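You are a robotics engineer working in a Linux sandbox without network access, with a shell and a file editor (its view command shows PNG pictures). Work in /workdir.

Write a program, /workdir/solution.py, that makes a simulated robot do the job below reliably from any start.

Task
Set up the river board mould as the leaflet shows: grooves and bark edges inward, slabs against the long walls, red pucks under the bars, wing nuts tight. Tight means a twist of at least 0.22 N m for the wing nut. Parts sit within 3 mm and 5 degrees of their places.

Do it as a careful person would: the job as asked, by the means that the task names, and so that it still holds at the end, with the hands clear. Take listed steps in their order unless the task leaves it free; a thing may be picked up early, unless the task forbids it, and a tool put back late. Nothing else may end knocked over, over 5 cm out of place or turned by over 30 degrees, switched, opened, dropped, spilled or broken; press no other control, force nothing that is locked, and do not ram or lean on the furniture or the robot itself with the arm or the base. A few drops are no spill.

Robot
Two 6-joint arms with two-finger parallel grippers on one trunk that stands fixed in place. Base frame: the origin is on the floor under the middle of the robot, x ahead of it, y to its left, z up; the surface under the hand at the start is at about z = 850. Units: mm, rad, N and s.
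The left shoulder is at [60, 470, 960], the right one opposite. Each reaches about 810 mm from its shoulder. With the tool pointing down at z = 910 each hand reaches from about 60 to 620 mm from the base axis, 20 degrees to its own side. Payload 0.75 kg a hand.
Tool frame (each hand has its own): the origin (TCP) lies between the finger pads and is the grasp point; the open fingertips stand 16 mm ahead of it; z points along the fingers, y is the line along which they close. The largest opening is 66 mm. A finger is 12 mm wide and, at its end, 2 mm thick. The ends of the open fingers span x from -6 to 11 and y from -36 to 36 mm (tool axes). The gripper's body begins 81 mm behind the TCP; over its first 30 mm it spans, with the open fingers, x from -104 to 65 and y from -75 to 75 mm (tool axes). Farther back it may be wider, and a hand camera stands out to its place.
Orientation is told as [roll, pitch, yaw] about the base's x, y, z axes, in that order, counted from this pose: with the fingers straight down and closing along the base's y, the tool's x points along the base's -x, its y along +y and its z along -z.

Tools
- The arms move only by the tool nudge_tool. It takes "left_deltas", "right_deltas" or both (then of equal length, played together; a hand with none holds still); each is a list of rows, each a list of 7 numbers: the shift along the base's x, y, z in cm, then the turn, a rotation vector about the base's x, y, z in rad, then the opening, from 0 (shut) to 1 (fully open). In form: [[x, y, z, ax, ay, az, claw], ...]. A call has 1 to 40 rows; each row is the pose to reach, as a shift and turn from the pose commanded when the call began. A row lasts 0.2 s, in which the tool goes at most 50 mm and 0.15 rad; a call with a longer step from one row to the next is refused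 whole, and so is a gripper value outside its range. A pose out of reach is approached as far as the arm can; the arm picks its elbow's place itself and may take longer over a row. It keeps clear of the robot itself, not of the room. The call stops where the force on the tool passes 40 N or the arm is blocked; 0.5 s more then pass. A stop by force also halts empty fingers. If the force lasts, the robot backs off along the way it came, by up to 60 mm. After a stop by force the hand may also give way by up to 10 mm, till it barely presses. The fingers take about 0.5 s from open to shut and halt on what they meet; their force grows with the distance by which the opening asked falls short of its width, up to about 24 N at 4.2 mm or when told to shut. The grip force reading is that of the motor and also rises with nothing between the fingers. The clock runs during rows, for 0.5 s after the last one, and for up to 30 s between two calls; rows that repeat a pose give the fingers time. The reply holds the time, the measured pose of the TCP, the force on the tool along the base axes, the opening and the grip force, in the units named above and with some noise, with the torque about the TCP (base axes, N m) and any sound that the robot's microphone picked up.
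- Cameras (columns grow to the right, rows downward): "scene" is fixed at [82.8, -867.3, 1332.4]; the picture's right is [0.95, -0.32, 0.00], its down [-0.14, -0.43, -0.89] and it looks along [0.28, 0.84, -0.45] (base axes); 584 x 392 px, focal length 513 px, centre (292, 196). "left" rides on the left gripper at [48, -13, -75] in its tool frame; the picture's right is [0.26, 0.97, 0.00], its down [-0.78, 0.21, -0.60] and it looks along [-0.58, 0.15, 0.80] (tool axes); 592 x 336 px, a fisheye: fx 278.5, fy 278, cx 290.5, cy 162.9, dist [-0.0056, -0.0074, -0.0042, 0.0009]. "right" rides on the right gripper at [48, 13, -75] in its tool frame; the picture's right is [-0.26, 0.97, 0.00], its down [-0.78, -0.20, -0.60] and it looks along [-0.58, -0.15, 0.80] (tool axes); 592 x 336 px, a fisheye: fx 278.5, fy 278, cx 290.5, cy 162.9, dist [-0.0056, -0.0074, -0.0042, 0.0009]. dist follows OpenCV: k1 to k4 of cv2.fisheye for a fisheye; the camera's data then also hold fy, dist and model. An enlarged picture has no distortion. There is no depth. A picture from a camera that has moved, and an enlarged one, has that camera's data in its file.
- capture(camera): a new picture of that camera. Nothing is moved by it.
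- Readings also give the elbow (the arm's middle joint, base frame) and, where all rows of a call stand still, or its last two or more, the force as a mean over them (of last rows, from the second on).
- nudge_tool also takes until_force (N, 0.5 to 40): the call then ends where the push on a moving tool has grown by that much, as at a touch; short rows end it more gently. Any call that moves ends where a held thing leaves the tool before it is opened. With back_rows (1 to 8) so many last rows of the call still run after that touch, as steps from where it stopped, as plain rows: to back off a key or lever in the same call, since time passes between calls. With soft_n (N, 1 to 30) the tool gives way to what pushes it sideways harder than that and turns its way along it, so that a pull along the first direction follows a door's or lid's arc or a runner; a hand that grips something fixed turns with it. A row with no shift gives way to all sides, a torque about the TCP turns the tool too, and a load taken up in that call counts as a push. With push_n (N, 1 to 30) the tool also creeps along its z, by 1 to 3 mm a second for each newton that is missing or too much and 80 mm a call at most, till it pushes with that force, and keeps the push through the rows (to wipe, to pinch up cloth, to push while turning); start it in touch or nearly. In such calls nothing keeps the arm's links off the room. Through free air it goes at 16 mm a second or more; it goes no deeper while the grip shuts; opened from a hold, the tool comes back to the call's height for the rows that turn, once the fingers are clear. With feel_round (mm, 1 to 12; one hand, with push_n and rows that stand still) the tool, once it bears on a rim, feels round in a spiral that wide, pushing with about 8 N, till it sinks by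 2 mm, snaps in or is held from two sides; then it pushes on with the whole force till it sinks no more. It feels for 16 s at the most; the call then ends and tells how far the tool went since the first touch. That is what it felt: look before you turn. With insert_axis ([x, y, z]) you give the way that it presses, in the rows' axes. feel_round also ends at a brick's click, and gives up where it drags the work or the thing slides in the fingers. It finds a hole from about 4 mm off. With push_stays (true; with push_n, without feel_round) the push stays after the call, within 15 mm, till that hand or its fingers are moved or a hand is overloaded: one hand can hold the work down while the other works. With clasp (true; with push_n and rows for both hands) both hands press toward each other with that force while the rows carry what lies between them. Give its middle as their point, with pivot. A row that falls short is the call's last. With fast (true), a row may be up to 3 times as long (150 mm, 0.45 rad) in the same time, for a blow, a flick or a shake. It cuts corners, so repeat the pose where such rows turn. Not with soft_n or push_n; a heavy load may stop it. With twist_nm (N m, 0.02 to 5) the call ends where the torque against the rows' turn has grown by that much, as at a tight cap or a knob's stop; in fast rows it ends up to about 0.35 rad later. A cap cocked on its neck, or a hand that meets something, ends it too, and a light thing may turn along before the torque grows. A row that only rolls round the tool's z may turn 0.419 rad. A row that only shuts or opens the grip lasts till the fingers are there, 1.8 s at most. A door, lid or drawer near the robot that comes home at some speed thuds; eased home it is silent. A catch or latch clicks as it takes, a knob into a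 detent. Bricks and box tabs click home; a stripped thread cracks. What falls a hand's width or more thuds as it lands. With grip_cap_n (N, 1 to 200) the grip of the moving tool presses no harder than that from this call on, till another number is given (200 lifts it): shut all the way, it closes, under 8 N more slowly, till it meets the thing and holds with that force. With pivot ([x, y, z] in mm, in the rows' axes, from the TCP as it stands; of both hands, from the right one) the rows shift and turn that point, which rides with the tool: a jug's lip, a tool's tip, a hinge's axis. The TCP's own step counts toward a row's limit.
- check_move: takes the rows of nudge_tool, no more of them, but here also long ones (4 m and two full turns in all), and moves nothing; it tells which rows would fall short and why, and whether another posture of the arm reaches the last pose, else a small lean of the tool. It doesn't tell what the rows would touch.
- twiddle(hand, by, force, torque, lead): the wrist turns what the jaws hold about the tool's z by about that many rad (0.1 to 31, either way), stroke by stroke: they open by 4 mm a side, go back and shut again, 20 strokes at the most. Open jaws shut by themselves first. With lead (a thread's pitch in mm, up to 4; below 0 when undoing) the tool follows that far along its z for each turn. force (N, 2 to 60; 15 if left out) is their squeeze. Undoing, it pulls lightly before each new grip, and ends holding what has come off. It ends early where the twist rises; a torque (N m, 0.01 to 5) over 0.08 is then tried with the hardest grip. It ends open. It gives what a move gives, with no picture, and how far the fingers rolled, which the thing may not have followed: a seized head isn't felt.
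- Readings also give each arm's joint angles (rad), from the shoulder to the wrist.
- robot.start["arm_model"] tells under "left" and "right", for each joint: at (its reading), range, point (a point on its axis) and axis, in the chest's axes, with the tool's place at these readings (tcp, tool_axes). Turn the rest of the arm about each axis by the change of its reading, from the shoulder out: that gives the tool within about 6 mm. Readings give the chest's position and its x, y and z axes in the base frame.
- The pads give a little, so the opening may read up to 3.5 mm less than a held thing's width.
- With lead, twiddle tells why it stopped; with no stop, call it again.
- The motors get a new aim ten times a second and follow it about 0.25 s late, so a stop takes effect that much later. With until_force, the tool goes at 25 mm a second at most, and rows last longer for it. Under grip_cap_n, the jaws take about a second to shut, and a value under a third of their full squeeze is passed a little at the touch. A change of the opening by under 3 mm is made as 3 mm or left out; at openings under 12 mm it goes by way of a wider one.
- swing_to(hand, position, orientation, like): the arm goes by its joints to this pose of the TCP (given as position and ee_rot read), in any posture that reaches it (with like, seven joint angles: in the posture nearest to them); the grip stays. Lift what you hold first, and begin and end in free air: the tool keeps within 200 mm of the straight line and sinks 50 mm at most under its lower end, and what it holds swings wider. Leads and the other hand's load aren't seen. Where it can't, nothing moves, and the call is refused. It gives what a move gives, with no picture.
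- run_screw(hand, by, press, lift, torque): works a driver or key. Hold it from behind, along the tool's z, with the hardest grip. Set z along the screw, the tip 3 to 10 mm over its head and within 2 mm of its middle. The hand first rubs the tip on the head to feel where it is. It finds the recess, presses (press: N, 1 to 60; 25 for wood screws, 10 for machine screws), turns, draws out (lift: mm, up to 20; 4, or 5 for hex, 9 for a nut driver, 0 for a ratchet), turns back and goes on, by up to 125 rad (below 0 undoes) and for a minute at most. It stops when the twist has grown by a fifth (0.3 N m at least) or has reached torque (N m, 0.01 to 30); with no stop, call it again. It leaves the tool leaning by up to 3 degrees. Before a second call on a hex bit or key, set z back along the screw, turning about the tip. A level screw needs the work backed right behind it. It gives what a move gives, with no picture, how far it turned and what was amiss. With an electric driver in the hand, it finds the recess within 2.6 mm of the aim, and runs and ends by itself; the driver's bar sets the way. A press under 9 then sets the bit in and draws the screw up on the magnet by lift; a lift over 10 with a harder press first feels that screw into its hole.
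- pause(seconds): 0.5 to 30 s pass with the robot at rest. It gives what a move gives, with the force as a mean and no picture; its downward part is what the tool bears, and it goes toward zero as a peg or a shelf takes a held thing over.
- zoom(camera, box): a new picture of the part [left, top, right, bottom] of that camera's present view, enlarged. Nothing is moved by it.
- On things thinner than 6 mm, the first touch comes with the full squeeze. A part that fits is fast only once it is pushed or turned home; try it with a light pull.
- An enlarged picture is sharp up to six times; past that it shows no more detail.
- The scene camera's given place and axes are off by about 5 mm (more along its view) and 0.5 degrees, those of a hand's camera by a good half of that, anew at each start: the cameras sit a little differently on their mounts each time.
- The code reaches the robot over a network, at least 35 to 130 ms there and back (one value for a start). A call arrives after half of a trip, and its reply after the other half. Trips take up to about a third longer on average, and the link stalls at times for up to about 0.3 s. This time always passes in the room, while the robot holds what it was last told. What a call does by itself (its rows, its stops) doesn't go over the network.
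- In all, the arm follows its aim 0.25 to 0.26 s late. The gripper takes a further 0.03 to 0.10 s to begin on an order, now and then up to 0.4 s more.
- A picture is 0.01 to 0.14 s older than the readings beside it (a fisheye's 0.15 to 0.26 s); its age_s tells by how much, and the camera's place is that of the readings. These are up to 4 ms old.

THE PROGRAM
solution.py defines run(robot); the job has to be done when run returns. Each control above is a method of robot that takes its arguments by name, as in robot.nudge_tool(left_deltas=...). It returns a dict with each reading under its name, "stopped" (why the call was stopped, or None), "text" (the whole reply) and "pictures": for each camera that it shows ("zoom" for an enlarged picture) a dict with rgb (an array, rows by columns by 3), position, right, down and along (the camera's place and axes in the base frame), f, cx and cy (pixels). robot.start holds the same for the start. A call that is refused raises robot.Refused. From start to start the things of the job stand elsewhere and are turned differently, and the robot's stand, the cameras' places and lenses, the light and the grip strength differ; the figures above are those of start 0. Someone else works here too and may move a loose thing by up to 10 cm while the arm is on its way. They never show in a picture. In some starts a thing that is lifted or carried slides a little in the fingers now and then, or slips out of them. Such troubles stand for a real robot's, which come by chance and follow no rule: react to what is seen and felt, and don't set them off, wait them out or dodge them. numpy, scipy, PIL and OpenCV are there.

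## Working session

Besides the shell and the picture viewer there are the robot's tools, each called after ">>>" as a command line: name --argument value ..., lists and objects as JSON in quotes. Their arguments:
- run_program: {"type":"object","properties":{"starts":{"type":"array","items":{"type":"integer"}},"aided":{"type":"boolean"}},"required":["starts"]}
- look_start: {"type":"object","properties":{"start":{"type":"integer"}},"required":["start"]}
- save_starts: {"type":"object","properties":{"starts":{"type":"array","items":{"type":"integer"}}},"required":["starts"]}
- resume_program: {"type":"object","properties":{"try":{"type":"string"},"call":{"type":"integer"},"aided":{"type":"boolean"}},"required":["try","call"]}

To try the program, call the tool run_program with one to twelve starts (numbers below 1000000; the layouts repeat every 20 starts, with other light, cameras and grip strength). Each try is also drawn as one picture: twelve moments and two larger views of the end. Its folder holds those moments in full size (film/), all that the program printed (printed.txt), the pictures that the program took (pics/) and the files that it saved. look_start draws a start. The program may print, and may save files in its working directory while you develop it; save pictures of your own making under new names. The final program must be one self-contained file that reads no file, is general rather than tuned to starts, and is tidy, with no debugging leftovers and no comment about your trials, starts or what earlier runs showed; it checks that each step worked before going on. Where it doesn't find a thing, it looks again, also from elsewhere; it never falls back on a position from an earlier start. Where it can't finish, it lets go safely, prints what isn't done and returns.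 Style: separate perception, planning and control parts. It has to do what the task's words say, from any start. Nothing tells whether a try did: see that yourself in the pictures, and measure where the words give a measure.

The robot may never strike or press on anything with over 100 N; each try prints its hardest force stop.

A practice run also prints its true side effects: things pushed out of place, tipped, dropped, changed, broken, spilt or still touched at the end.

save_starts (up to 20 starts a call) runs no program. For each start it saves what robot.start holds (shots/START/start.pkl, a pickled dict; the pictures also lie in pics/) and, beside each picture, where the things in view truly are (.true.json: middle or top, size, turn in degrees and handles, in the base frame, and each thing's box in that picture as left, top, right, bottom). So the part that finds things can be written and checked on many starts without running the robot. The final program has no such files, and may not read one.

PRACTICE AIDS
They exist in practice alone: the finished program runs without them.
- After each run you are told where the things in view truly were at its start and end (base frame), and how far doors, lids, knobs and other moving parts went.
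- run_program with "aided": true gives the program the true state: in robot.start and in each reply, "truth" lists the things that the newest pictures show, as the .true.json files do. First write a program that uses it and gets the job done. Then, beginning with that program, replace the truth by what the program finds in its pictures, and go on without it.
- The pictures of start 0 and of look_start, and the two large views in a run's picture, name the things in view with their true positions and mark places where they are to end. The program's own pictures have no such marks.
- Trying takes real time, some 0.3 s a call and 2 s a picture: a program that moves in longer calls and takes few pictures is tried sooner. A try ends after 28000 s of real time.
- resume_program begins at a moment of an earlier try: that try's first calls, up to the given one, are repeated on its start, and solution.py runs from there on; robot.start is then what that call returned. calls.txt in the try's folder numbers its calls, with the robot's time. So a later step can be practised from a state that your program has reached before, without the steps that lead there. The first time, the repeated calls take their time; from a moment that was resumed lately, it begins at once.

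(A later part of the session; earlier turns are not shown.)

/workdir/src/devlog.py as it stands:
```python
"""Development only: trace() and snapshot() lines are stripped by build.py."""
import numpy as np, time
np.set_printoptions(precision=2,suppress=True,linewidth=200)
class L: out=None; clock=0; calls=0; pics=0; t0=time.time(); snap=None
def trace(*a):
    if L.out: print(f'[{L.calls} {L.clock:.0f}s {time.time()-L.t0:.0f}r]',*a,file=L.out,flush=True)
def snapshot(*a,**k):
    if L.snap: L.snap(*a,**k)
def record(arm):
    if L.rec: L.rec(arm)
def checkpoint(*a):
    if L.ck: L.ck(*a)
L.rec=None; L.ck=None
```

```bash
cd /workdir; cat src/m_refind.py src/o_job.py drive.py harness.py
```

```text
from l_work import *
# ======================================================================================
# Control 4: looking for parts that have gone astray
# ======================================================================================


def fallen(kind, T, relief):
    """The pose in which a part comes to rest if it is let fall from T."""
    up = np.abs(T[2, :3]).argmax()
    centre = apply(T, kind.shape.centre)
    T = turned(T, rot_between(T[:3, up] * np.sign(T[2, up]), EZ), centre)
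    points = apply(T, kind.shape.cloud)
    points[:, 2] = relief.at(points) - (points[:, 2] - points[:, 2].min())
    planes = ConvexHull(np.vstack([points, centre - 900 * EZ]), qhull_options='QJ').equations
    planes = planes[planes[:, 2] > 0.3]
    heights = -(planes[:, :2] @ centre[:2] + planes[:, 3]) / planes[:, 2]
    T = turned(T, rot_between(EZ, planes[heights.argmin(), :3]), centre)
    return lifted(T, relief.rise(apply(T, kind.shape.cloud), 0))


class Finder:
    def __init__(self, worker):
        self.worker, self.scene, self.plate = worker, worker.scene, worker.plate

    def look(self, target, distance, yaw, arm=None):
        """A wide picture of a point, by the given arm or else by the nearer one."""
        arm = arm or min(self.worker.arms.values(), key=lambda arm: norm(arm.chain.shoulder - target) + 80 * arm.parked)
        goals = viewpoints(arm.hand, target, distance, yaw * DEG)
        if not goals:
            return []
        self.worker.travel(arm, goals[0], FULL_OPENING)
        shot = arm.shoot_wide()
        fit = self.worker.fitted(shot, None)[0]
        if fit.support()[0] > 0.45:
            self.scene.accept(fit)
        snapshot(shot.refresh(), self.scene.parts + shot.screens, 'look')
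        return [shot]

    def levels(self, kind, region):
        """The heights that a part may lie on within a region."""
        board = self.plate.at[2] - PLATE_HEIGHT
        low, high = region.min(0), region.max(0)
        heights = self.worker.relief().at(box_corners(np.linspace(low[0], high[0], 40), np.linspace(low[1], high[1], 40), (0,)))
        mould = [self.plate.at[2] + z for z in (0, SLAB_HEIGHT, LONG_WALL[2], BAR_TOP, TABLE_TOP)]
        return [board + h for h in kind.heights] + [z for z in mould if (np.abs(heights - z) < 1.5).mean() > 0.004]

    def take_in(self, bodies, kind, shots):
        parts = [Part(kind, body.T) for body in bodies]
        for part in parts:
            self.scene.add(part, resting_spread(part))
            trace('   found', part.name, part.at, heading(part.T[:3, 0]) / DEG, part.T[:3, 2])
        for shot in shots if parts else []:
            fit = self.worker.fitted(shot, parts[0])[0]
            if fit.support()[0] > 0.45:
                self.scene.accept(fit)
        return parts

    def where_it_fell(self, kind, T, shots):
        """The best of the poses that a part may have come to after a fall from T, if the shots bear it out."""
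        relief, random, results = self.worker.relief(), np.random.default_rng(0), []
        for scatter in np.linspace(0, 1, 24):
            step = random.normal(size=6) * scatter * [10, 10, 0, 0, 0, 8 / kind.shape.radius]
            rolled = turned(T, rot(T[:3, 0] * random.choice([0, 0, 0, 1, -1]) * np.pi / 2), apply(T, kind.shape.centre))
            results.append(tried(kind, fallen(kind, stepped(rolled, step), relief), shots, self.scene.parts, 3))
        return max(results, key=lambda result: result[0])

    def refind(self, lost):
        """Look for a part round where it was last known to be. Returns it, or None."""
        kind, centre = lost.kind, apply(lost.T, lost.shape.centre)
        self.scene.remove(lost)
        centre[2] = self.worker.relief().at(centre) + 10
        region = np.c_[circle(135, 16, centre[:2]), np.zeros(16)]
        shots, distance = [], 330 if kind.shape.radius > 50 else 260
        for looks in ([(0, 0, 0), (0, 0, 80)], [(60, 70, 0), (-70, 60, -70), (-60, -70, 0), (70, -60, 70)]):
            shots += [shot for x, y, yaw in looks for shot in self.look(centre + [x, y, 0], distance, yaw)]
            shots = [shot.refresh() for shot in shots]
            results = [(tried(kind, body.T, shots, self.scene.parts, 1)[0], body)
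                       for body in seek(kind, shots, region, self.levels(kind, region), list(self.scene.parts), 1)]
            if not results or results[0][0] < 0.75:
                results.append(self.where_it_fell(kind, lost.T, shots))
            support, body = max(results, key=lambda result: result[0])
            trace('   refind', [round(r[0], 2) for r in results])
            if support > (0.7 if len(looks) == 2 else 0.55):
                part = self.take_in([body], kind, shots)[0]
                part.setbacks = lost.setbacks
                return part
        return None

    def sweep(self, kind, count, attempt):
        """Look over the whole board for so many more parts of a kind."""
        shots = []
        for arm in reversed(self.worker.arms.values()):
            for x, y, distance, yaw in BOARD_LOOKS[arm.hand.name]:
                shots += self.look(apply(self.plate.T, (x + 30 * attempt, y - 25 * attempt, 0)), distance - 40, yaw + 25 * attempt, arm)
            region = apply(self.plate.T, box_corners((-720, 560), (-130, 260), (0,)))
            bodies = seek(kind, [shot.refresh() for shot in shots], region, self.levels(kind, region), list(self.scene.parts), count)
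            if self.take_in(bodies, kind, shots):
                return True
        return False
from m_refind import *
# ======================================================================================
# The job
# ======================================================================================

MOST_SETBACKS = 14


class Unfinished(Exception):
    """The job can't be taken any further."""


class Job:
    def __init__(self, robot):
        self.scene, self.steps = Scene(robot.start), leaflet()
        self.arms = [Arm(robot, self.scene, hand) for hand in self.scene.hands]
        self.worker = self.finder = None

    def begin(self):
        survey = Survey(self.scene, self.arms)
        survey.run()
        self.worker = Worker(self.scene, self.arms, survey.plate)
        self.finder = Finder(self.worker)

    def occupant(self, place):
        return next((part for part in self.scene.parts if part.place is place), None)

    def adopt(self, part, places):
        """Take a part that was found again as placed, if it lies in a vacant place."""
        for place in places:
            if place.kind is part.kind and not self.occupant(place):
                step = misplacement(self.worker.plate.T, part, place)
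                step[:3] -= place.offset * np.clip(step[:3] @ place.offset / max(place.offset @ place.offset, 1), 0, 1.3)
                if norm(step[:3]) < 3 and norm(step[3:]) < (5 if part.shape.radius > 50 else 12) * DEG:
                    self.scene.fix(part, self.worker.plate, place, part.T, WAYS[part.kind].play)

    def bring(self, vacant):
        """Make one move that takes a part to, or nearer to, one of the vacant places."""
        kind = vacant[0].kind
        vacant = [place for place in vacant if place.kind is kind]
        if not any(part.kind is kind and not part.place for part in self.scene.parts):
            if not any(self.finder.sweep(kind, len(vacant), attempt) for attempt in range(3)):
                raise Unfinished(f'no {kind.name} was found')
        move = Planner(self.scene, self.worker.plate, kind, vacant).next_move()
        if move is None:
            raise Lost(next(part for part in self.scene.parts if part.kind is kind and not part.place))
        trace('=== move', move.part.name, move.hand.name, 'place' if move.place else 'stop', round(move.cost, 1), move.point, 'lean', round(np.arccos(-(move.part.T @ move.grasp)[2, 2]) / DEG))
        try:
            self.worker.pick(move)
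            self.worker.put(move.place, move.stopover)
        except Setback:
            move.part.setbacks += 1
            raise

    def advance(self, places):
        """Do the next thing that a step of the leaflet still needs. Returns False if it needs nothing."""
        mould = self.worker.plate.T
        for part in filter(None, map(self.occupant, places)):
            if part.kind in (ASH_SLAB, WALNUT_SLAB) and slab_gaps(mould, part).max() > 1.7:
                self.worker.push(part)
                return True
            if part.kind is PUCK and norm(misplacement(mould, part, part.place)[:2]) > 1.8:
                self.scene.free(part)
        vacant = [place for place in places if not self.occupant(place)]
        if vacant:
            self.bring(vacant)
        return bool(vacant)

    def recover(self, setback, places):
        """Get the hands empty and clear after a setback, and find what was lost."""
        worker, lost = self.worker, setback.part if isinstance(setback, Lost) else None
        worker.jostled(1.5)
        for arm in self.arms:
            if not arm.parked:
                arm.relax()
        arm = worker.loaded_arm()
        if arm:
            part = arm.hand.part
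            if arm.hand.opening < 1:
                worker.drop(arm)
                lost = part
            else:
                arm.rise(worker.hover_height(arm, arm.hand.tool, None, 15))
                if worker.holds(arm) and worker.observe(arm, part, 3):
                    worker.put(None, stopovers(worker.plate.T, part, worker.relief(), worker.relief(placed_only=True)))
                    return
                worker.put_back(arm)
                lost = part
        for arm in self.arms:
            if not arm.parked:
                arm.rise(worker.hover_height(arm, arm.hand.tool, None, 15))
        if lost in self.scene.parts:
            found = self.finder.refind(lost)
            if found:
                self.adopt(found, places)

    def complete(self, places):
        setback, setbacks = None, 0
        for _ in range(60):
            checkpoint('s', (self, places, setback))
            try:
                if setback:
                    self.recover(setback, places)
                    setback = None
                elif not self.advance(places):
                    return
            except Setback as new:
                trace('!!! SETBACK', new)
                setback, setbacks = new, setbacks + 1
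                if setbacks > MOST_SETBACKS:
                    break
        raise Unfinished(f'the {places[0].kind.name}s would not go in place')
from exp import *
from o_job import *
def setup(robot):
    robot=Bot(robot); L.ck=lambda n,o: save(f'c{L.calls}',o); return robot
def report(job):
    for p in job.scene.parts:
        if p.place: trace('FINAL',p.name,misplacement(job.worker.plate.T,p,p.place)*[1,1,1,57,57,57])
def fresh(robot,n=7):
    job=Job(setup(robot)); job.begin()
    for places in job.steps[:n]: job.complete(places)
    report(job)
def again(robot,path,n=7):
    job,places,setback=load('/workdir/runs/'+path,setup(robot))
    if setback: job.recover(setback,places)
    for places in job.steps[job.steps.index(places):n]: job.complete(places)
    report(job)
"""Development harness: logging, call counting, checkpoints."""
import sys,os,time,pickle,copyreg,io,glob
sys.path[:0]=['/workdir','/workdir/src']
import devlog; from devlog import L,trace
import c_parts, numpy as np, cv2
KINDS={k.name:k for k in vars(c_parts).values() if isinstance(k,c_parts.Kind)}
class Bot:
    def __init__(s,robot):
        s.r=robot; s.start=robot.start; s.Refused=robot.Refused; s.last=robot.start
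        L.out=open('log.txt','w'); L.t0=time.time(); L.snap=snap; L.rec=rec; L.ck=save; os.makedirs('snap',exist_ok=True)
    def __getattr__(s,name):
        f=getattr(s.r,name)
        def call(**k):
            r=f(**k); L.calls+=1; L.clock=r.get('clock',L.clock); s.last=r
            if name=='zoom': L.pics+=1
            if r.get('stopped'): trace('STOPPED',name,r['stopped'])
            t=r.get('text','')
            for w in ('sound','heard','thud','click','crack'):
                if w in t: trace('SOUND',[l for l in t.split('\n') if w in l][0][:200]); break
            return r
        return call
class P(pickle.Pickler):
    def persistent_id(s,o):
        if isinstance(o,Bot): return 'bot'
        if isinstance(o,c_parts.Kind) and o.name in KINDS: return 'kind:'+o.name
        for k in KINDS.values():
            if o is k.shape: return 'shape:'+k.name
    def reducer_override(s,o):
        if isinstance(o,np.ndarray) and o.ndim==3 and o.shape[0]>300 and o.dtype==np.float32:
            return (unpack,(cv2.imencode('.png',np.clip(o*256,0,65535).astype(np.uint16))[1].tobytes(),))
        return NotImplemented
def unpack(b): return cv2.imdecode(np.frombuffer(b,np.uint8),-1).astype(np.float32)/256
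def save(name,obj):
    with open(f'{name}.ck','wb') as f: P(f).dump((L.calls,obj))
    trace('CK',name,'call',L.calls)
def load(path,bot=None):
    class U(pickle.Unpickler):
        def persistent_load(s,p):
            if p=='bot': return bot
            a,b=p.split(':'); return KINDS[b] if a=='kind' else KINDS[b].shape
    L.calls,obj=U(open(path,'rb')).load(); return obj
def snap(shot,bodies,label='',others=()):
    from viz import draw
    im=draw(shot,list(bodies),list(others),label=f'{L.calls} {label}')
    cv2.imwrite(f'snap/{L.calls:04d}_{label.replace(" ","_")}.jpg',im,[cv2.IMWRITE_JPEG_QUALITY,90])
def rec(a):
    n=a.hand.name; r=a.reply
    with open('rec.txt','a') as f: print(L.calls,L.clock,int(n=='right'),*np.r_[a.command,a.hand.angles,a.bias,r[n+'_force'],r[n+'_moment'],a.hand.load_torques(a.hand.angles)*a.bearing].round(5),file=f)
```

```bash
cd /workdir; cat src/h_space.py src/i_plan.py
```

```text
from g_search import *
# ======================================================================================
# Planning 1: free space, reach, routes and places to look from
# ======================================================================================

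BOARD_TOP, TABLE_TOP = -PLATE_HEIGHT, -PLATE_HEIGHT - BOARD_THICKNESS
FURNITURE = solid_shape(box_corners(*BOARD, (TABLE_TOP, BOARD_TOP)))
KEEP_OUT = solid_shape(np.vstack([box_corners((-200, 300), (256, 520), (TABLE_TOP,)), box_corners((-200, 300), (405, 520), (300,))]),
                       box_corners((610, 800), (-150, 400), (TABLE_TOP, 150)), box_corners((-950, -770), (-150, 400), (TABLE_TOP, 150)))


class Relief:
    """The height of the table and all that stands on it, on a grid."""

    CELL, LOW, SIZE = 1.5, np.array([90.0, -850.0]), (480, 1200)

    def __init__(self, mould, bodies):
        self.heights = np.full(self.SIZE, mould[2, 3] + TABLE_TOP, np.float32)
        self.grown = {0: self.heights}
        for shape, T in [(FURNITURE, mould), (KEEP_OUT, mould), *((body.shape, body.T) for body in bodies)]:
            for solid in shape.solids:
                self._draw(solid, T)

    def _cells(self, points):
        return np.array([np.clip((points[..., i] - self.LOW[i]) / self.CELL + 0.5, 0, self.SIZE[i] - 1).astype(np.int32) for i in (0, 1)])

    def _draw(self, solid, T):
        corners = apply(T, solid.corners)
        low, high = self._cells(corners.min(0)), self._cells(corners.max(0)) + 1
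        xs, ys = ((np.arange(a, b) * self.CELL + start).astype(np.float32) for a, b, start in zip(low, high, self.LOW))
        xs, normals = xs[:, None], solid.normals @ T[:3, :3].T
        inside = functools.reduce(np.logical_and, (a * xs + c < 0.3 - b * ys for a, b, c in ConvexHull(corners[:, :2]).equations.tolist()))
        tops = ((d - a * xs - b * ys) / c for a, b, c, d in np.c_[normals, solid.offsets + normals @ T[:3, 3]].tolist() if c > 0.2)
        window = self.heights[low[0]:high[0], low[1]:high[1]]
        np.maximum(window, functools.reduce(np.minimum, tops), out=window, where=inside)

    def at(self, points, margin=0):
        """The greatest height within margin of each point."""
        if margin not in self.grown:
            size = 2 * round(margin / self.CELL) + 1
            self.grown[margin] = cv2.dilate(self.heights, cv2.getStructuringElement(cv2.MORPH_ELLIPSE, (size, size)))
        return self.grown[margin][tuple(self._cells(points))]

    def rise(self, points, margin):
        """How far each cloud of points has to rise to be over all that lies within margin of it."""
        return (self.at(points, margin) - points[..., 2]).max(-1)


@functools.lru_cache(maxsize=None)
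def gripper_clouds(opening):
    """Points on the fingers, and on the rest of the gripper."""
    solids = [*gripper_shape(opening).solids, Solid(CAMERA_BODY)]
    fingers = np.vstack([solid.surface_points(6.0) for solid in solids[0:3:2]])
    rest = np.vstack([solid.surface_points(14.0) for solid in [solids[1], *solids[3:]]])
    return thinned(fingers, 2.0), thinned(rest[rest[:, 2] > -170], 7.0)


def tool_cloud(hand, opening=None):
    """Points on the gripper and on what it holds, in the tool's frame."""
    held = [apply(hand.part.grip, hand.part.shape.cloud)] if hand.part else []
    return np.vstack([*gripper_clouds(round(max(hand.opening if opening is None else opening, 0))), *held])


def strain(chain, angles):
    """A cost of postures that grows towards the arm's limits, and is infinite at them."""
    room = np.minimum(angles - chain.limits[0], chain.limits[1] - angles)
    cost = (np.maximum(1 - room / [0.3, 0.3, 0.45, 0.3, 0.3, 0.4], 0) ** 2 * [1, 1, 3, 1, 1, 1]).sum(-1)
    return np.where((room > [0.03, 0.03, 0.08, 0.03, 0.03, 0.1]).all(-1), cost, np.inf)


def raised_angles(hand, angles, heights):
    """Joint angles that hold the tool so much higher, and nearer to the shoulder where it is out of reach."""
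    chain = hand.chain
    T = lifted(chain.forward(angles), heights)
    wrist = chain.wrist(T)
    reach = np.maximum(np.linalg.norm(chain.wrist(chain.forward(angles)), axis=-1), sum(chain.lengths[1:3]) - 10)
    share = np.sqrt(np.maximum(reach ** 2 - wrist[..., 2] ** 2, 1)) / np.linalg.norm(wrist[..., :2], axis=-1)
    raised = chain.inverse(shifted(T, wrist * [1, 1, 0] * (np.minimum(share, 1)[..., None] - 1)))
    return np.clip(angles + wrap(raised - angles), *chain.limits)


def arched(heights):
    """The lowest arch that lies over a row of heights."""
    stations = np.arange(len(heights))
    points = np.vstack([np.c_[stations, heights], [[0, -1], [stations[-1], -1]]])
    corners = np.sort(ConvexHull(points).vertices)[:-2]
    return np.interp(stations, corners, heights[corners])


def route(hand, relief, goal, cloud, gap=22, margin=18):
    """A path of joint angles to the goal that arches over everything on the way."""
    direct = np.linspace(hand.angles, goal, int(np.abs(goal - hand.angles) @ [35, 35, 25, 12, 12, 9]) + 3)
    heights = np.zeros(len(direct))
    for _ in range(3):
        rise = relief.rise(apply(hand.tool_at(raised_angles(hand, direct, heights)), cloud), margin)
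        heights = arched(np.clip(heights + rise + gap, heights, 250))
    return [*raised_angles(hand, direct, heights), goal]


def viewpoints(hand, target, distance, yaw=None):
    """Joint angles from which the camera sees the target clear of the fingers, the best first.
    Steep views are preferred, and the tool's yaw is to be near the given one."""
    radial = heading(target - hand.chain.shoulder)
    turns, leans = np.meshgrid(np.arange(-165, 166, 15) * DEG, np.arange(-20, 61, 5) * DEG)
    turns, leans = turns.ravel(), leans.ravel()
    R = rot_z(radial) @ axis_turns(1, -leans) @ axis_turns(2, turns) @ TOOL_DOWN
    sight = R @ hand.mount[:3, :3] @ unit([0, -0.3, 1])
    angles = hand.chain.inverse(pose(target - sight * distance - R @ hand.mount[:3, 3], R))
    wanted = radial + wrap(-hand.angles[5]) if yaw is None else yaw
    cost = 4 * np.arccos(-sight[:, 2]) ** 2 + strain(hand.chain, angles) \
        + np.abs(wrap(radial + turns - wanted)) * (0.3 if yaw is None else 3)
    return [angles[i] for i in np.argsort(cost) if np.isfinite(cost[i])]


def lookout(hand, tool, targets):
    """A pose of the loaded tool near the given one, from which its camera sees past the load to the targets."""
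    view = View(hand.lens, Frame(np.eye(4)))
    points = (targets[:, None] + box_corners((-7, 0, 7), (-7, 0, 7), (0, -8))).reshape(-1, 3)
    reach = np.linspace(-1, 1, 7) * (60 if hand.part.shape.radius > 50 else 30)
    shifts = box_corners(reach, reach, (0, 25))
    costs = np.linalg.norm(shifts, axis=1) / 120 + strain(hand.chain, hand.angles_for(shifted(tool, shifts))) / 4
    for i, T in enumerate(shifted(tool, shifts)):
        view.camera.T, view.screens = T @ hand.mount, [hand.gripper(T), Body('load', hand.part.shape, T @ hand.part.grip, 2)]
        seen = (view.shows(points, 8) & ~view.hidden(points)).reshape(len(targets), -1).mean(1)
        costs[i] -= seen.max() + seen.mean()
    return shifted(tool, shifts[costs.argmin()]) if np.isfinite(costs.min()) else tool
from h_space import *
# ======================================================================================
# Planning 2: where each part belongs, and the grasps and stopovers that take it there
# ======================================================================================

FLIPPED, ON_END = rot(EX * np.pi), rot(EY * np.pi / 2)
SLAB_Y = STUD_Y - LONG_WALL[1] / 2 - SLAB_BACK
SLAB_GAP = 23.0
BAR_TOP = LONG_WALL[2] + BAR[2]
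NUT_START = STUD_TOP - 9.0


def alike(kind, T, period=None):
    """The poses in which a part looks the same as at T."""
    turns = [rot_z(yaw) for yaw in np.arange(0, 2 * np.pi - 0.01, period or kind.period or 15 * DEG)]
    if kind in (END, CLAMP):
        turns += [R @ FLIPPED for R in turns]
    return T[..., None, :, :] @ np.array([turned(np.eye(4), R, kind.shape.centre * EZ) for R in turns])


class Place:
    """Where a part belongs in the mould's frame. It is set down at the offset from there, straight
    down from the height entry."""

    def __init__(self, kind, position, yaw, entry, offset=(0, 0, 0)):
        self.kind, self.T, self.entry, self.offset = kind, pose(position, rot_z(yaw)), entry, np.array(offset, float)

    def poses(self, mould):
        """All poses that the part may be set down in."""
        return alike(self.kind, mould @ shifted(self.T, self.offset), 15 * DEG if self.kind is NUT else None)


def leaflet():
    """The places to fill, step by step."""
    sides, corners = (-1, 1), list(itertools.product((-1, 1), (1, -1)))
    return [[Place(LONG, (0, y * STUD_Y, 0), np.pi * (y > 0), STUD_TOP) for y in sides],
            [Place(END, (x * (GROOVE[0] + GROOVE[1]) / 2, 0, 0), np.pi / 2, LONG_WALL[2]) for x in sides],
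            [Place(kind, (0, y * SLAB_Y, 0), np.pi * (y > 0), END_WALL[2], (0, -y * SLAB_GAP, 0))
             for kind, y in ((WALNUT_SLAB, -1), (ASH_SLAB, 1))],
            [Place(PUCK, (x * STUD_X, y * PUCK_Y, SLAB_HEIGHT), 0, 10) for x, y in corners],
            [Place(CLAMP, (x * STUD_X, 0, LONG_WALL[2]), np.pi / 2, STUD_TOP - LONG_WALL[2]) for x in sides],
            [Place(WASHER, (x * STUD_X, y * STUD_Y, BAR_TOP), 0, STUD_TOP - BAR_TOP) for x, y in corners],
            [Place(NUT, (x * STUD_X, y * STUD_Y, BAR_TOP + WASHER_HEIGHT), 0, STUD_TOP - NUT_START,
                   (0, 0, NUT_START - BAR_TOP - WASHER_HEIGHT)) for x, y in corners]]


def misplacement(mould, part, place):
    """The step from a place to a part's pose, in the mould's axes. Turns that don't show are left out."""
    poses = alike(part.kind, place.T)
    steps = np.array([step_between(T, inv(mould) @ part.T) for T in poses])
    step = steps[np.linalg.norm(steps[:, 3:], axis=1).argmin()]
    return step * [1, 1, 1, 1, 1, part.shape.radius > 50]


def pinches(kind):
    """The ways to pinch a part: the point between the pads, the line along which they close, the
    width there, and how far the fingertips reach past the point."""
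    if kind is LONG:
        return [((x, 0, 28), EY, LONG_WALL[1], 8) for x in range(-60, 61, 15)]
    if kind is END:
        return [((x, 0, 20), axis, width, 4) for x in (-55, -25, 0, 25, 55) for axis, width in ((EY, END_WALL[1]), (EZ, END_WALL[2]))]
    if kind in (ASH_SLAB, WALNUT_SLAB):
        widths = ASH_WIDTHS if kind is ASH_SLAB else WALNUT_WIDTHS
        xs = np.linspace(-SLAB_LENGTH / 2, SLAB_LENGTH / 2, len(widths))
        return [((xs[i], widths[i] / 2 - SLAB_BACK, 17), EY, widths[i], 5) for i in range(5, len(widths) - 5)
                if abs(widths[i + 1] - widths[i - 1]) < 3]
    if kind is CLAMP:
        return [((x, 0, 8), EY, BAR[1], 4) for x in range(0, 46, 15)]
    if kind is NUT:
        return [((0, 0, 6.5), EY, 2 * HUB_RADIUS, 3.5), ((0, 0, 16), EX, 2 * WING[2][0], 4)]
    radius, height = (PUCK_RADIUS, PUCK_HEIGHT) if kind is PUCK else (WASHER_RADIUS, WASHER_HEIGHT)
    return [((0, 0, height / 2), EY, 2 * radius, 3.5)]


@functools.lru_cache(maxsize=None)
class Grasps:
    """The tool's poses in a part's frame, with the point and width pinched and a cost for the twist in the grip."""

    def __init__(self, kind):
        rows = []
        leans = range(-180, 180, 15) if kind is END else range(-60, 61, 5) if kind is NUT else range(-40, 41, 5)
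        for (point, closing, width, sink), side, lean in itertools.product(pinches(kind), (1, -1) if kind.period == 2 * np.pi or kind is CLAMP else (1,), leans):
            z = rot(closing * lean * DEG) @ (-EY if closing[2] else -EZ)
            R = np.c_[np.cross(side * closing, z), side * closing, z]
            T = pose(point - R @ (TIP - [0.3, 0, sink]), R)
            body = apply(T, gripper_clouds(round(width))[1])
            if min(solid.distance(body).min() for solid in kind.shape.solids) > 4:
                rows.append((T, point, width, 2 * (kind.mass * point[0] / 16) ** 2 + (point[0] / 100) ** 2 + 3 * (kind is NUT and width > 20)))
        self.poses, self.points, self.widths, self.costs = map(np.array, zip(*rows))


def lean_cost(tool_z, tool_x):
    """Steep tools and steep views from the camera are preferred."""
    lean, sight = (np.arccos(np.clip(-v[..., 2], -1, 1)) for v in (tool_z, 0.9 * tool_z - 0.436 * tool_x))
    return np.where(lean < 62 * DEG, 2 * lean ** 2 + sight ** 2, np.inf)


def fitting(relief, kind, tools, openings):
    """How well open grippers fit in among the things: a cost, and how far each has to rise to clear the support."""
    costs, lifts = np.zeros(len(tools)), np.zeros(len(tools))
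    openings = np.minimum(np.rint(openings), FULL_OPENING)
    for opening in np.unique(openings):
        some = openings == opening
        fingers, body = (apply(tools[some], cloud) for cloud in gripper_clouds(opening))
        lift = np.maximum(relief.rise(fingers, 1.5) + (0 if kind is WASHER else 2), 0)
        tight = 0.5 * (relief.rise(fingers, 3) > lift + 1) + 0.4 * (relief.rise(fingers, 6) > lift + 1) \
            + 1.0 * (relief.rise(body, 12) + 12 > lift)
        costs[some] = np.where((lift < 6) & (relief.rise(body, 6) + 5 < lift), tight + 0.05 * lift, np.inf)
        lifts[some] = lift
    return costs, lifts


def tool_costs(hand, relief, kind, tools, entry, openings):
    """What it costs a hand to come straight down from the height entry to each of the poses, and the rises."""
    costs, lifts = lean_cost(tools[:, :3, 2], tools[:, :3, 0]), np.zeros(len(tools))
    costs[np.linalg.norm(hand.chain.wrist(tools), axis=1) > sum(hand.chain.lengths[1:3]) + 15] = np.inf
    some = np.isfinite(costs)
    if some.any():
        costs[some] += np.maximum(*(strain(hand.chain, hand.angles_for(lifted(tools[some], height))) for height in (0, entry)))
        some = np.isfinite(costs)
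        tight, lifts[some] = fitting(relief, kind, tools[some], openings[some])
        costs[some] += tight
    return costs, lifts


class Options:
    """What each hand's grasps cost on a part, with the tool's poses and openings. Of the part's
    poses, the skews about its length and the gaps beside it, the best one counts."""

    def __init__(self, hands, relief, kind, poses, entry, gaps, skews=(0,)):
        grasps, tried = Grasps(kind), []
        count = len(grasps.costs)
        for skew, (rank, gap) in itertools.product(skews, enumerate(gaps)):
            tools = (poses[:, None] @ turned(grasps.poses, rot(EX * skew), grasps.points.mean(0))).reshape(-1, 4, 4)
            openings = np.tile(np.minimum(grasps.widths + 2 * gap + 45 * abs(skew), FULL_OPENING), len(poses))
            extra = np.where(np.abs(poses[:, 2, :3] @ grasps.poses[:, :3, 1].T) < 0.15, grasps.costs, np.inf).ravel() \
                + 10 * skew ** 2 + 0.3 * bool(skew) + 0.6 * rank
            tried.append((tools, openings, extra))
        tools, openings, extra = map(np.concatenate, zip(*tried))
        some, rows = np.isfinite(extra), []
        for hand in hands:
            costs, lifts = extra.copy(), np.zeros(len(extra))
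            more, lifts[some] = tool_costs(hand, relief, kind, tools[some], entry, openings[some])
            costs[some] += more
            best = costs.reshape(-1, count).argmin(0) * count + np.arange(count)
            rows.append((costs[best], lifted(tools[best], lifts[best]), openings[best], poses[best // count % len(poses)]))
        self.costs, self.tools, self.openings, self.poses = map(np.concatenate, zip(*rows))


def least_costs(hands, kind, poses):
    """Lower bounds of the costs of all grasps, for each of many sets of poses."""
    grasps = Grasps(kind)
    xs, ys, zs = (np.einsum('paij,gj->pagi', poses[..., :3, :3], grasps.poses[:, :3, i]).astype(np.float32) for i in range(3))
    costs, bounds = np.where(np.abs(ys[..., 2]) < 0.15, grasps.costs + lean_cost(zs, xs), np.inf), []
    for hand in hands:
        wrists = apply(poses, apply(grasps.poses, [0, 0, -hand.chain.lengths[5]])) - hand.chain.shoulder
        spare = sum(hand.chain.lengths[1:3]) - np.linalg.norm(wrists, axis=-1)
        bounds.append((costs + np.where(spare > 3, 2 * np.maximum(1 - spare / 35, 0) ** 2, np.inf)).min(1))
    return np.hstack(bounds)


def stopovers(mould, part, relief, support):
    """Poses in which a part can be put down for a while, on the board or on what is already in place."""
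    kind = part.kind
    rests = [UPRIGHT] + [ON_END] * bool(kind is END and abs(part.T[2, 1]) > 0.7)
    spots = box_corners((-330, -230, -110, -40, 0, 40, 110, 230, 280, 330), (-85, -47, 0, 47), (0,))
    grid = box_corners(np.linspace(-1, 1, 41 if kind.shape.radius > 50 else 9), np.linspace(-1, 1, 9), (0,))
    frames = (mould @ pose(spots[:, None], axis_turns(2, np.arange(0, kind.period + 0.01 - 15 * DEG * bool(kind.period), 15 * DEG)))).reshape(-1, 4, 4)
    corners = (grid[:, None, :2] * box_corners((-1, 1), (-1, 1), (0,))[:, :2]).min(-1) > (0.45 if kind.shape.radius > 50 else 0.9)
    found = []
    for R in rests:
        footprints = apply(frames, grid * (np.ptp(kind.shape.corners @ R.T, axis=0) / 2 + (5 if R is UPRIGHT else 18)))
        borne = support.at(footprints) > relief.at(footprints, 6).max(1)[:, None] - 0.9
        steady = (borne[..., None] & corners).any(1).all(1)
        found += [lifted(frame @ kind.resting(R, 0), np.median(support.at(points)[bears]) - frame[2, 3])
                  for frame, points, bears in zip(frames[steady], footprints[steady], borne[steady])]
    return np.array(found).reshape(-1, 4, 4)


class Move:
    """One hand picks a part up and puts it down in a place, or else at a stopover."""

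    def __init__(self, part, hands, start, choice, place, stopover, cost):
        grasps = Grasps(part.kind)
        h, g = divmod(choice, len(grasps.costs))
        self.part, self.hand, self.place, self.stopover, self.cost = part, hands[h], place, stopover, cost
        self.opening, self.width = start.openings[choice], grasps.widths[g]
        self.grasp = inv(part.T) @ start.tools[choice]
        labels = inv(part.T) @ start.poses[choice]
        self.point, self.closing = apply(labels, grasps.points[g]), labels[:3, :3] @ grasps.poses[g, :3, 1]


class Planner:
    """Finds the first move of the cheapest way, by at most two stopovers, from a part's pose to one of the places."""

    STOPOVER = 5.0

    def __init__(self, scene, plate, kind, places):
        self.scene, self.mould, self.kind, self.hands, self.places = scene, plate.T, kind, scene.hands, places
        self.fixed = [plate] + [p for p in scene.parts if p.place]
        self.parts = [p for p in scene.parts if p.kind is kind and not p.place]
        relief = Relief(self.mould, [p for p in scene.parts if p not in self.parts])
        self.ends = np.array([self._end_costs(relief, place) for place in places])

    def _end_costs(self, relief, place):
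        costs = Options(self.hands, relief, self.kind, place.poses(self.mould), place.entry + 8, (3,)).costs
        if self.kind is NUT:
            grasps = Grasps(NUT)
            costs += np.tile(np.where(grasps.widths < 20, 8 * np.arccos(-grasps.poses[:, 2, 2]) ** 2, np.inf), len(self.hands))
        return costs

    def _start(self, relief, part):
        skews = np.arange(-24, 25, 8) * DEG if self.kind is LONG and part.T[2, 2] > 0.9 else (0,)
        options = Options(self.hands, relief, self.kind, alike(self.kind, part.T), 25, (7, 4), skews)
        options.costs += np.random.default_rng(part.setbacks).random(len(options.costs)) * max(part.setbacks - 1, 0)
        return options

    def _direct(self, part, start):
        totals = self.ends + start.costs
        place, choice = np.unravel_index(totals.argmin(), totals.shape)
        return Move(part, self.hands, start, choice, self.places[place], None, totals.min())

    def _by_stopover(self, part, start, limit):
        """The best move to a stopover, if the whole way costs less than the limit. Stopovers are
        rated by lower bounds, and checked in full only when they are on the best way."""
        relief = Relief(self.mould, [p for p in self.scene.parts if p is not part])
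        poses = alike(self.kind, stopovers(self.mould, part, relief, Relief(self.mould, self.fixed)))
        costs, checked, last = least_costs(self.hands, self.kind, poses), np.zeros(len(poses), bool), self.ends.min(0)
        while len(poses):
            one = (costs + last).min(1) + self.STOPOVER
            onward = costs + one[:, None]
            two = (costs + onward.min(0)).min(1) + self.STOPOVER
            totals = (costs + start.costs).min(1) + np.minimum(one, two)
            first = totals.argmin()
            if totals[first] >= limit:
                break
            needed = [first] + [(onward + costs[first]).min(1).argmin()] * bool(two[first] < one[first])
            if checked[needed].all():
                return Move(part, self.hands, start, (costs[first] + start.costs).argmin(), None, poses[first, 0], totals[first])
            for i in needed:
                if not checked[i]:
                    exact = Options(self.hands, relief, self.kind, poses[i], 25, (7,)).costs
                    costs[i], checked[i] = np.maximum(exact - 0.5, costs[i]), True
        return None

    def next_move(self):
        """The move to make next, or None if no part can be brought to a place."""
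        relief, starts, best = Relief(self.mould, self.scene.parts), {}, None
        for part in sorted(self.parts, key=lambda part: norm(part.at - self.mould[:3, 3])):
            starts[part] = self._start(relief, part)
            move = self._direct(part, starts[part])
            best = move if best is None or move.cost < best.cost else best
            if best.cost < self.ends.min() + 1.5:
                break
        for part, start in sorted(starts.items(), key=lambda item: item[1].costs.min()):
            if start.costs.min() + self.ends.min() + self.STOPOVER + 2 < best.cost:
                best = self._by_stopover(part, start, best.cost - 1) or best
        return best if best and np.isfinite(best.cost) else None


def best_release(hand, relief, poses, entry):
    """Of the poses for the held part, the one that suits the hand best, and its cost."""
    tools = poses @ inv(hand.part.grip)
    costs = tool_costs(hand, relief, hand.part.kind, tools, entry, np.full(len(tools), hand.opening + 5))[0]
    return poses[costs.argmin()], costs.min()


def steep_poses(hand, point, leans):
    """Poses of the tool with its tip at a point, leaning towards the shoulder and rolled every way."""
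    turns, leans = (a.ravel() for a in np.meshgrid(np.arange(-165, 166, 15) * DEG, leans))
    R = rot_z(heading(point - hand.chain.shoulder)) @ axis_turns(1, -leans) @ axis_turns(2, turns) @ TOOL_DOWN
    return pose(point - R @ TIP, R)


def slab_gaps(mould, slab):
    """How far the two ends of a slab's sawn edge are from its long wall."""
    ends = apply(inv(mould @ slab.place.T) @ slab.T, [(x * SLAB_LENGTH / 2, -SLAB_BACK, 0) for x in (-1, 1)])
    return ends[:, 1] + SLAB_BACK


def plan_push(hands, relief, mould, slab):
    """The hand, its pose in the river and the way to go, to push a slab against its long wall."""
    gaps, widths = slab_gaps(mould, slab), ASH_WIDTHS if slab.kind is ASH_SLAB else WALNUT_WIDTHS
    x = 70 * (gaps[1] - gaps[0]) / max(gaps.sum(), 1.0) + (-4 if slab.kind is ASH_SLAB else -2)
    bark = np.interp(x, np.linspace(-SLAB_LENGTH / 2, SLAB_LENGTH / 2, len(widths)), widths) - SLAB_BACK
    direction, options = -(mould @ slab.place.T)[:3, 1], []
    for hand, away in itertools.product(hands, (9, 13, 17)):
        tools = steep_poses(hand, apply(slab.T, (x, bark + away, SLAB_HEIGHT - 11)), np.arange(0, 41, 5) * DEG)
        costs, lifts = tool_costs(hand, relief, slab.kind, tools, 40, np.zeros(len(tools)))
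        costs += strain(hand.chain, hand.angles_for(shifted(tools, direction * (gaps.mean() + away + 5)))) + 0.3 * lifts \
            + 0.5 * np.abs(np.sin(2 * np.arcsin(np.clip(tools[:, :3, 1] @ direction, -1, 1))))
        options.append((costs.min(), hand, lifted(tools, lifts)[costs.argmin()], away))
    cost, hand, tool, away = min(options, key=lambda option: option[0])
    trace('   push plan', hand.name, cost, away, x, gaps)
    return (hand, tool, direction, np.interp(x, (-SLAB_LENGTH / 2, SLAB_LENGTH / 2), gaps), away) if np.isfinite(cost) else None


# How parts are led in. A row gives the shift along and across the part, the height of its lowest edge's middle over
# the entry, and the degrees by which its leading end and its leading side dip. The first row is the start, the others
# are steps from there. A level step ends at a touch.
STRAIGHT = [(0, 0, 3, 0, 0)]
INTO_GROOVES = [(-2.5, -3, 6, 1.5, 12), (0, 0, -12, 0, 0), (7, 0, 0, 0, 0), (0, 0, -2, -2, 0), (0, 6.5, 0, 0, 0),
                (0, 0, -7, 0.5, -7), (0, -0.5, -5, 0, -5)]
BETWEEN_WALLS = [(-4, 0, 10, 2.5, 0), (0, 0, -13, 0, 0), (9, 0, 0, 0, 0), (0, 0, -9, -2.5, 0), (-0.5, 0, -8, 0, 0)]
SPIRAL = [(r * np.cos(a), r * np.sin(a), 0) for r, a in zip(np.linspace(1.5, 4.5, 25), np.arange(25) * np.pi / 4)]


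class Way:
    """How a kind of part goes into its place: the rows that lead it in, how closely it has to start,
    how far from its middle the points lie that have to meet the mould, and its play once it is in."""

    def __init__(self, kind, rows, tolerance, reach, play):
        self.kind, self.start, self.steps = kind, np.array(rows[0], float), np.array(rows[1:], float)
        self.tolerance, self.play, self.keys = tolerance, play, np.array([[-reach, 0, 0], [reach, 0, 0]], float)

    def pose(self, T, row, ends=1, sides=1):
        """The part's pose at a row, where T is its pose at the entry."""
        along, size = T[:3, 0] * ends, np.ptp(self.kind.shape.corners, axis=0)
        across = np.cross(EZ, along) * sides
        edge = apply(T, self.kind.shape.centre) - EZ * size[2] / 2 + across * size[1] / 2
        x, y, z, pitch, roll = row
        return shifted(turned(T, rot(np.cross(EZ, along * pitch + across * roll) * DEG), edge), along * x + across * y + EZ * z)


WAYS = {way.kind: way for way in (
    Way(LONG, STRAIGHT, 0.9, STUD_X, 0.4), Way(END, INTO_GROOVES, 1.4, END_WALL[0] / 2, 0.5),
    Way(ASH_SLAB, BETWEEN_WALLS, 2.0, SLAB_LENGTH / 2, 1.5), Way(WALNUT_SLAB, BETWEEN_WALLS, 2.0, SLAB_LENGTH / 2, 1.5),
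    Way(PUCK, STRAIGHT, 0.9, 0, 1.2), Way(CLAMP, STRAIGHT, 1.1, STUD_Y, 0.6), Way(WASHER, STRAIGHT, 0.7, 0, 0.4),
    Way(NUT, STRAIGHT, 0.7, 0, 0.3))}
```

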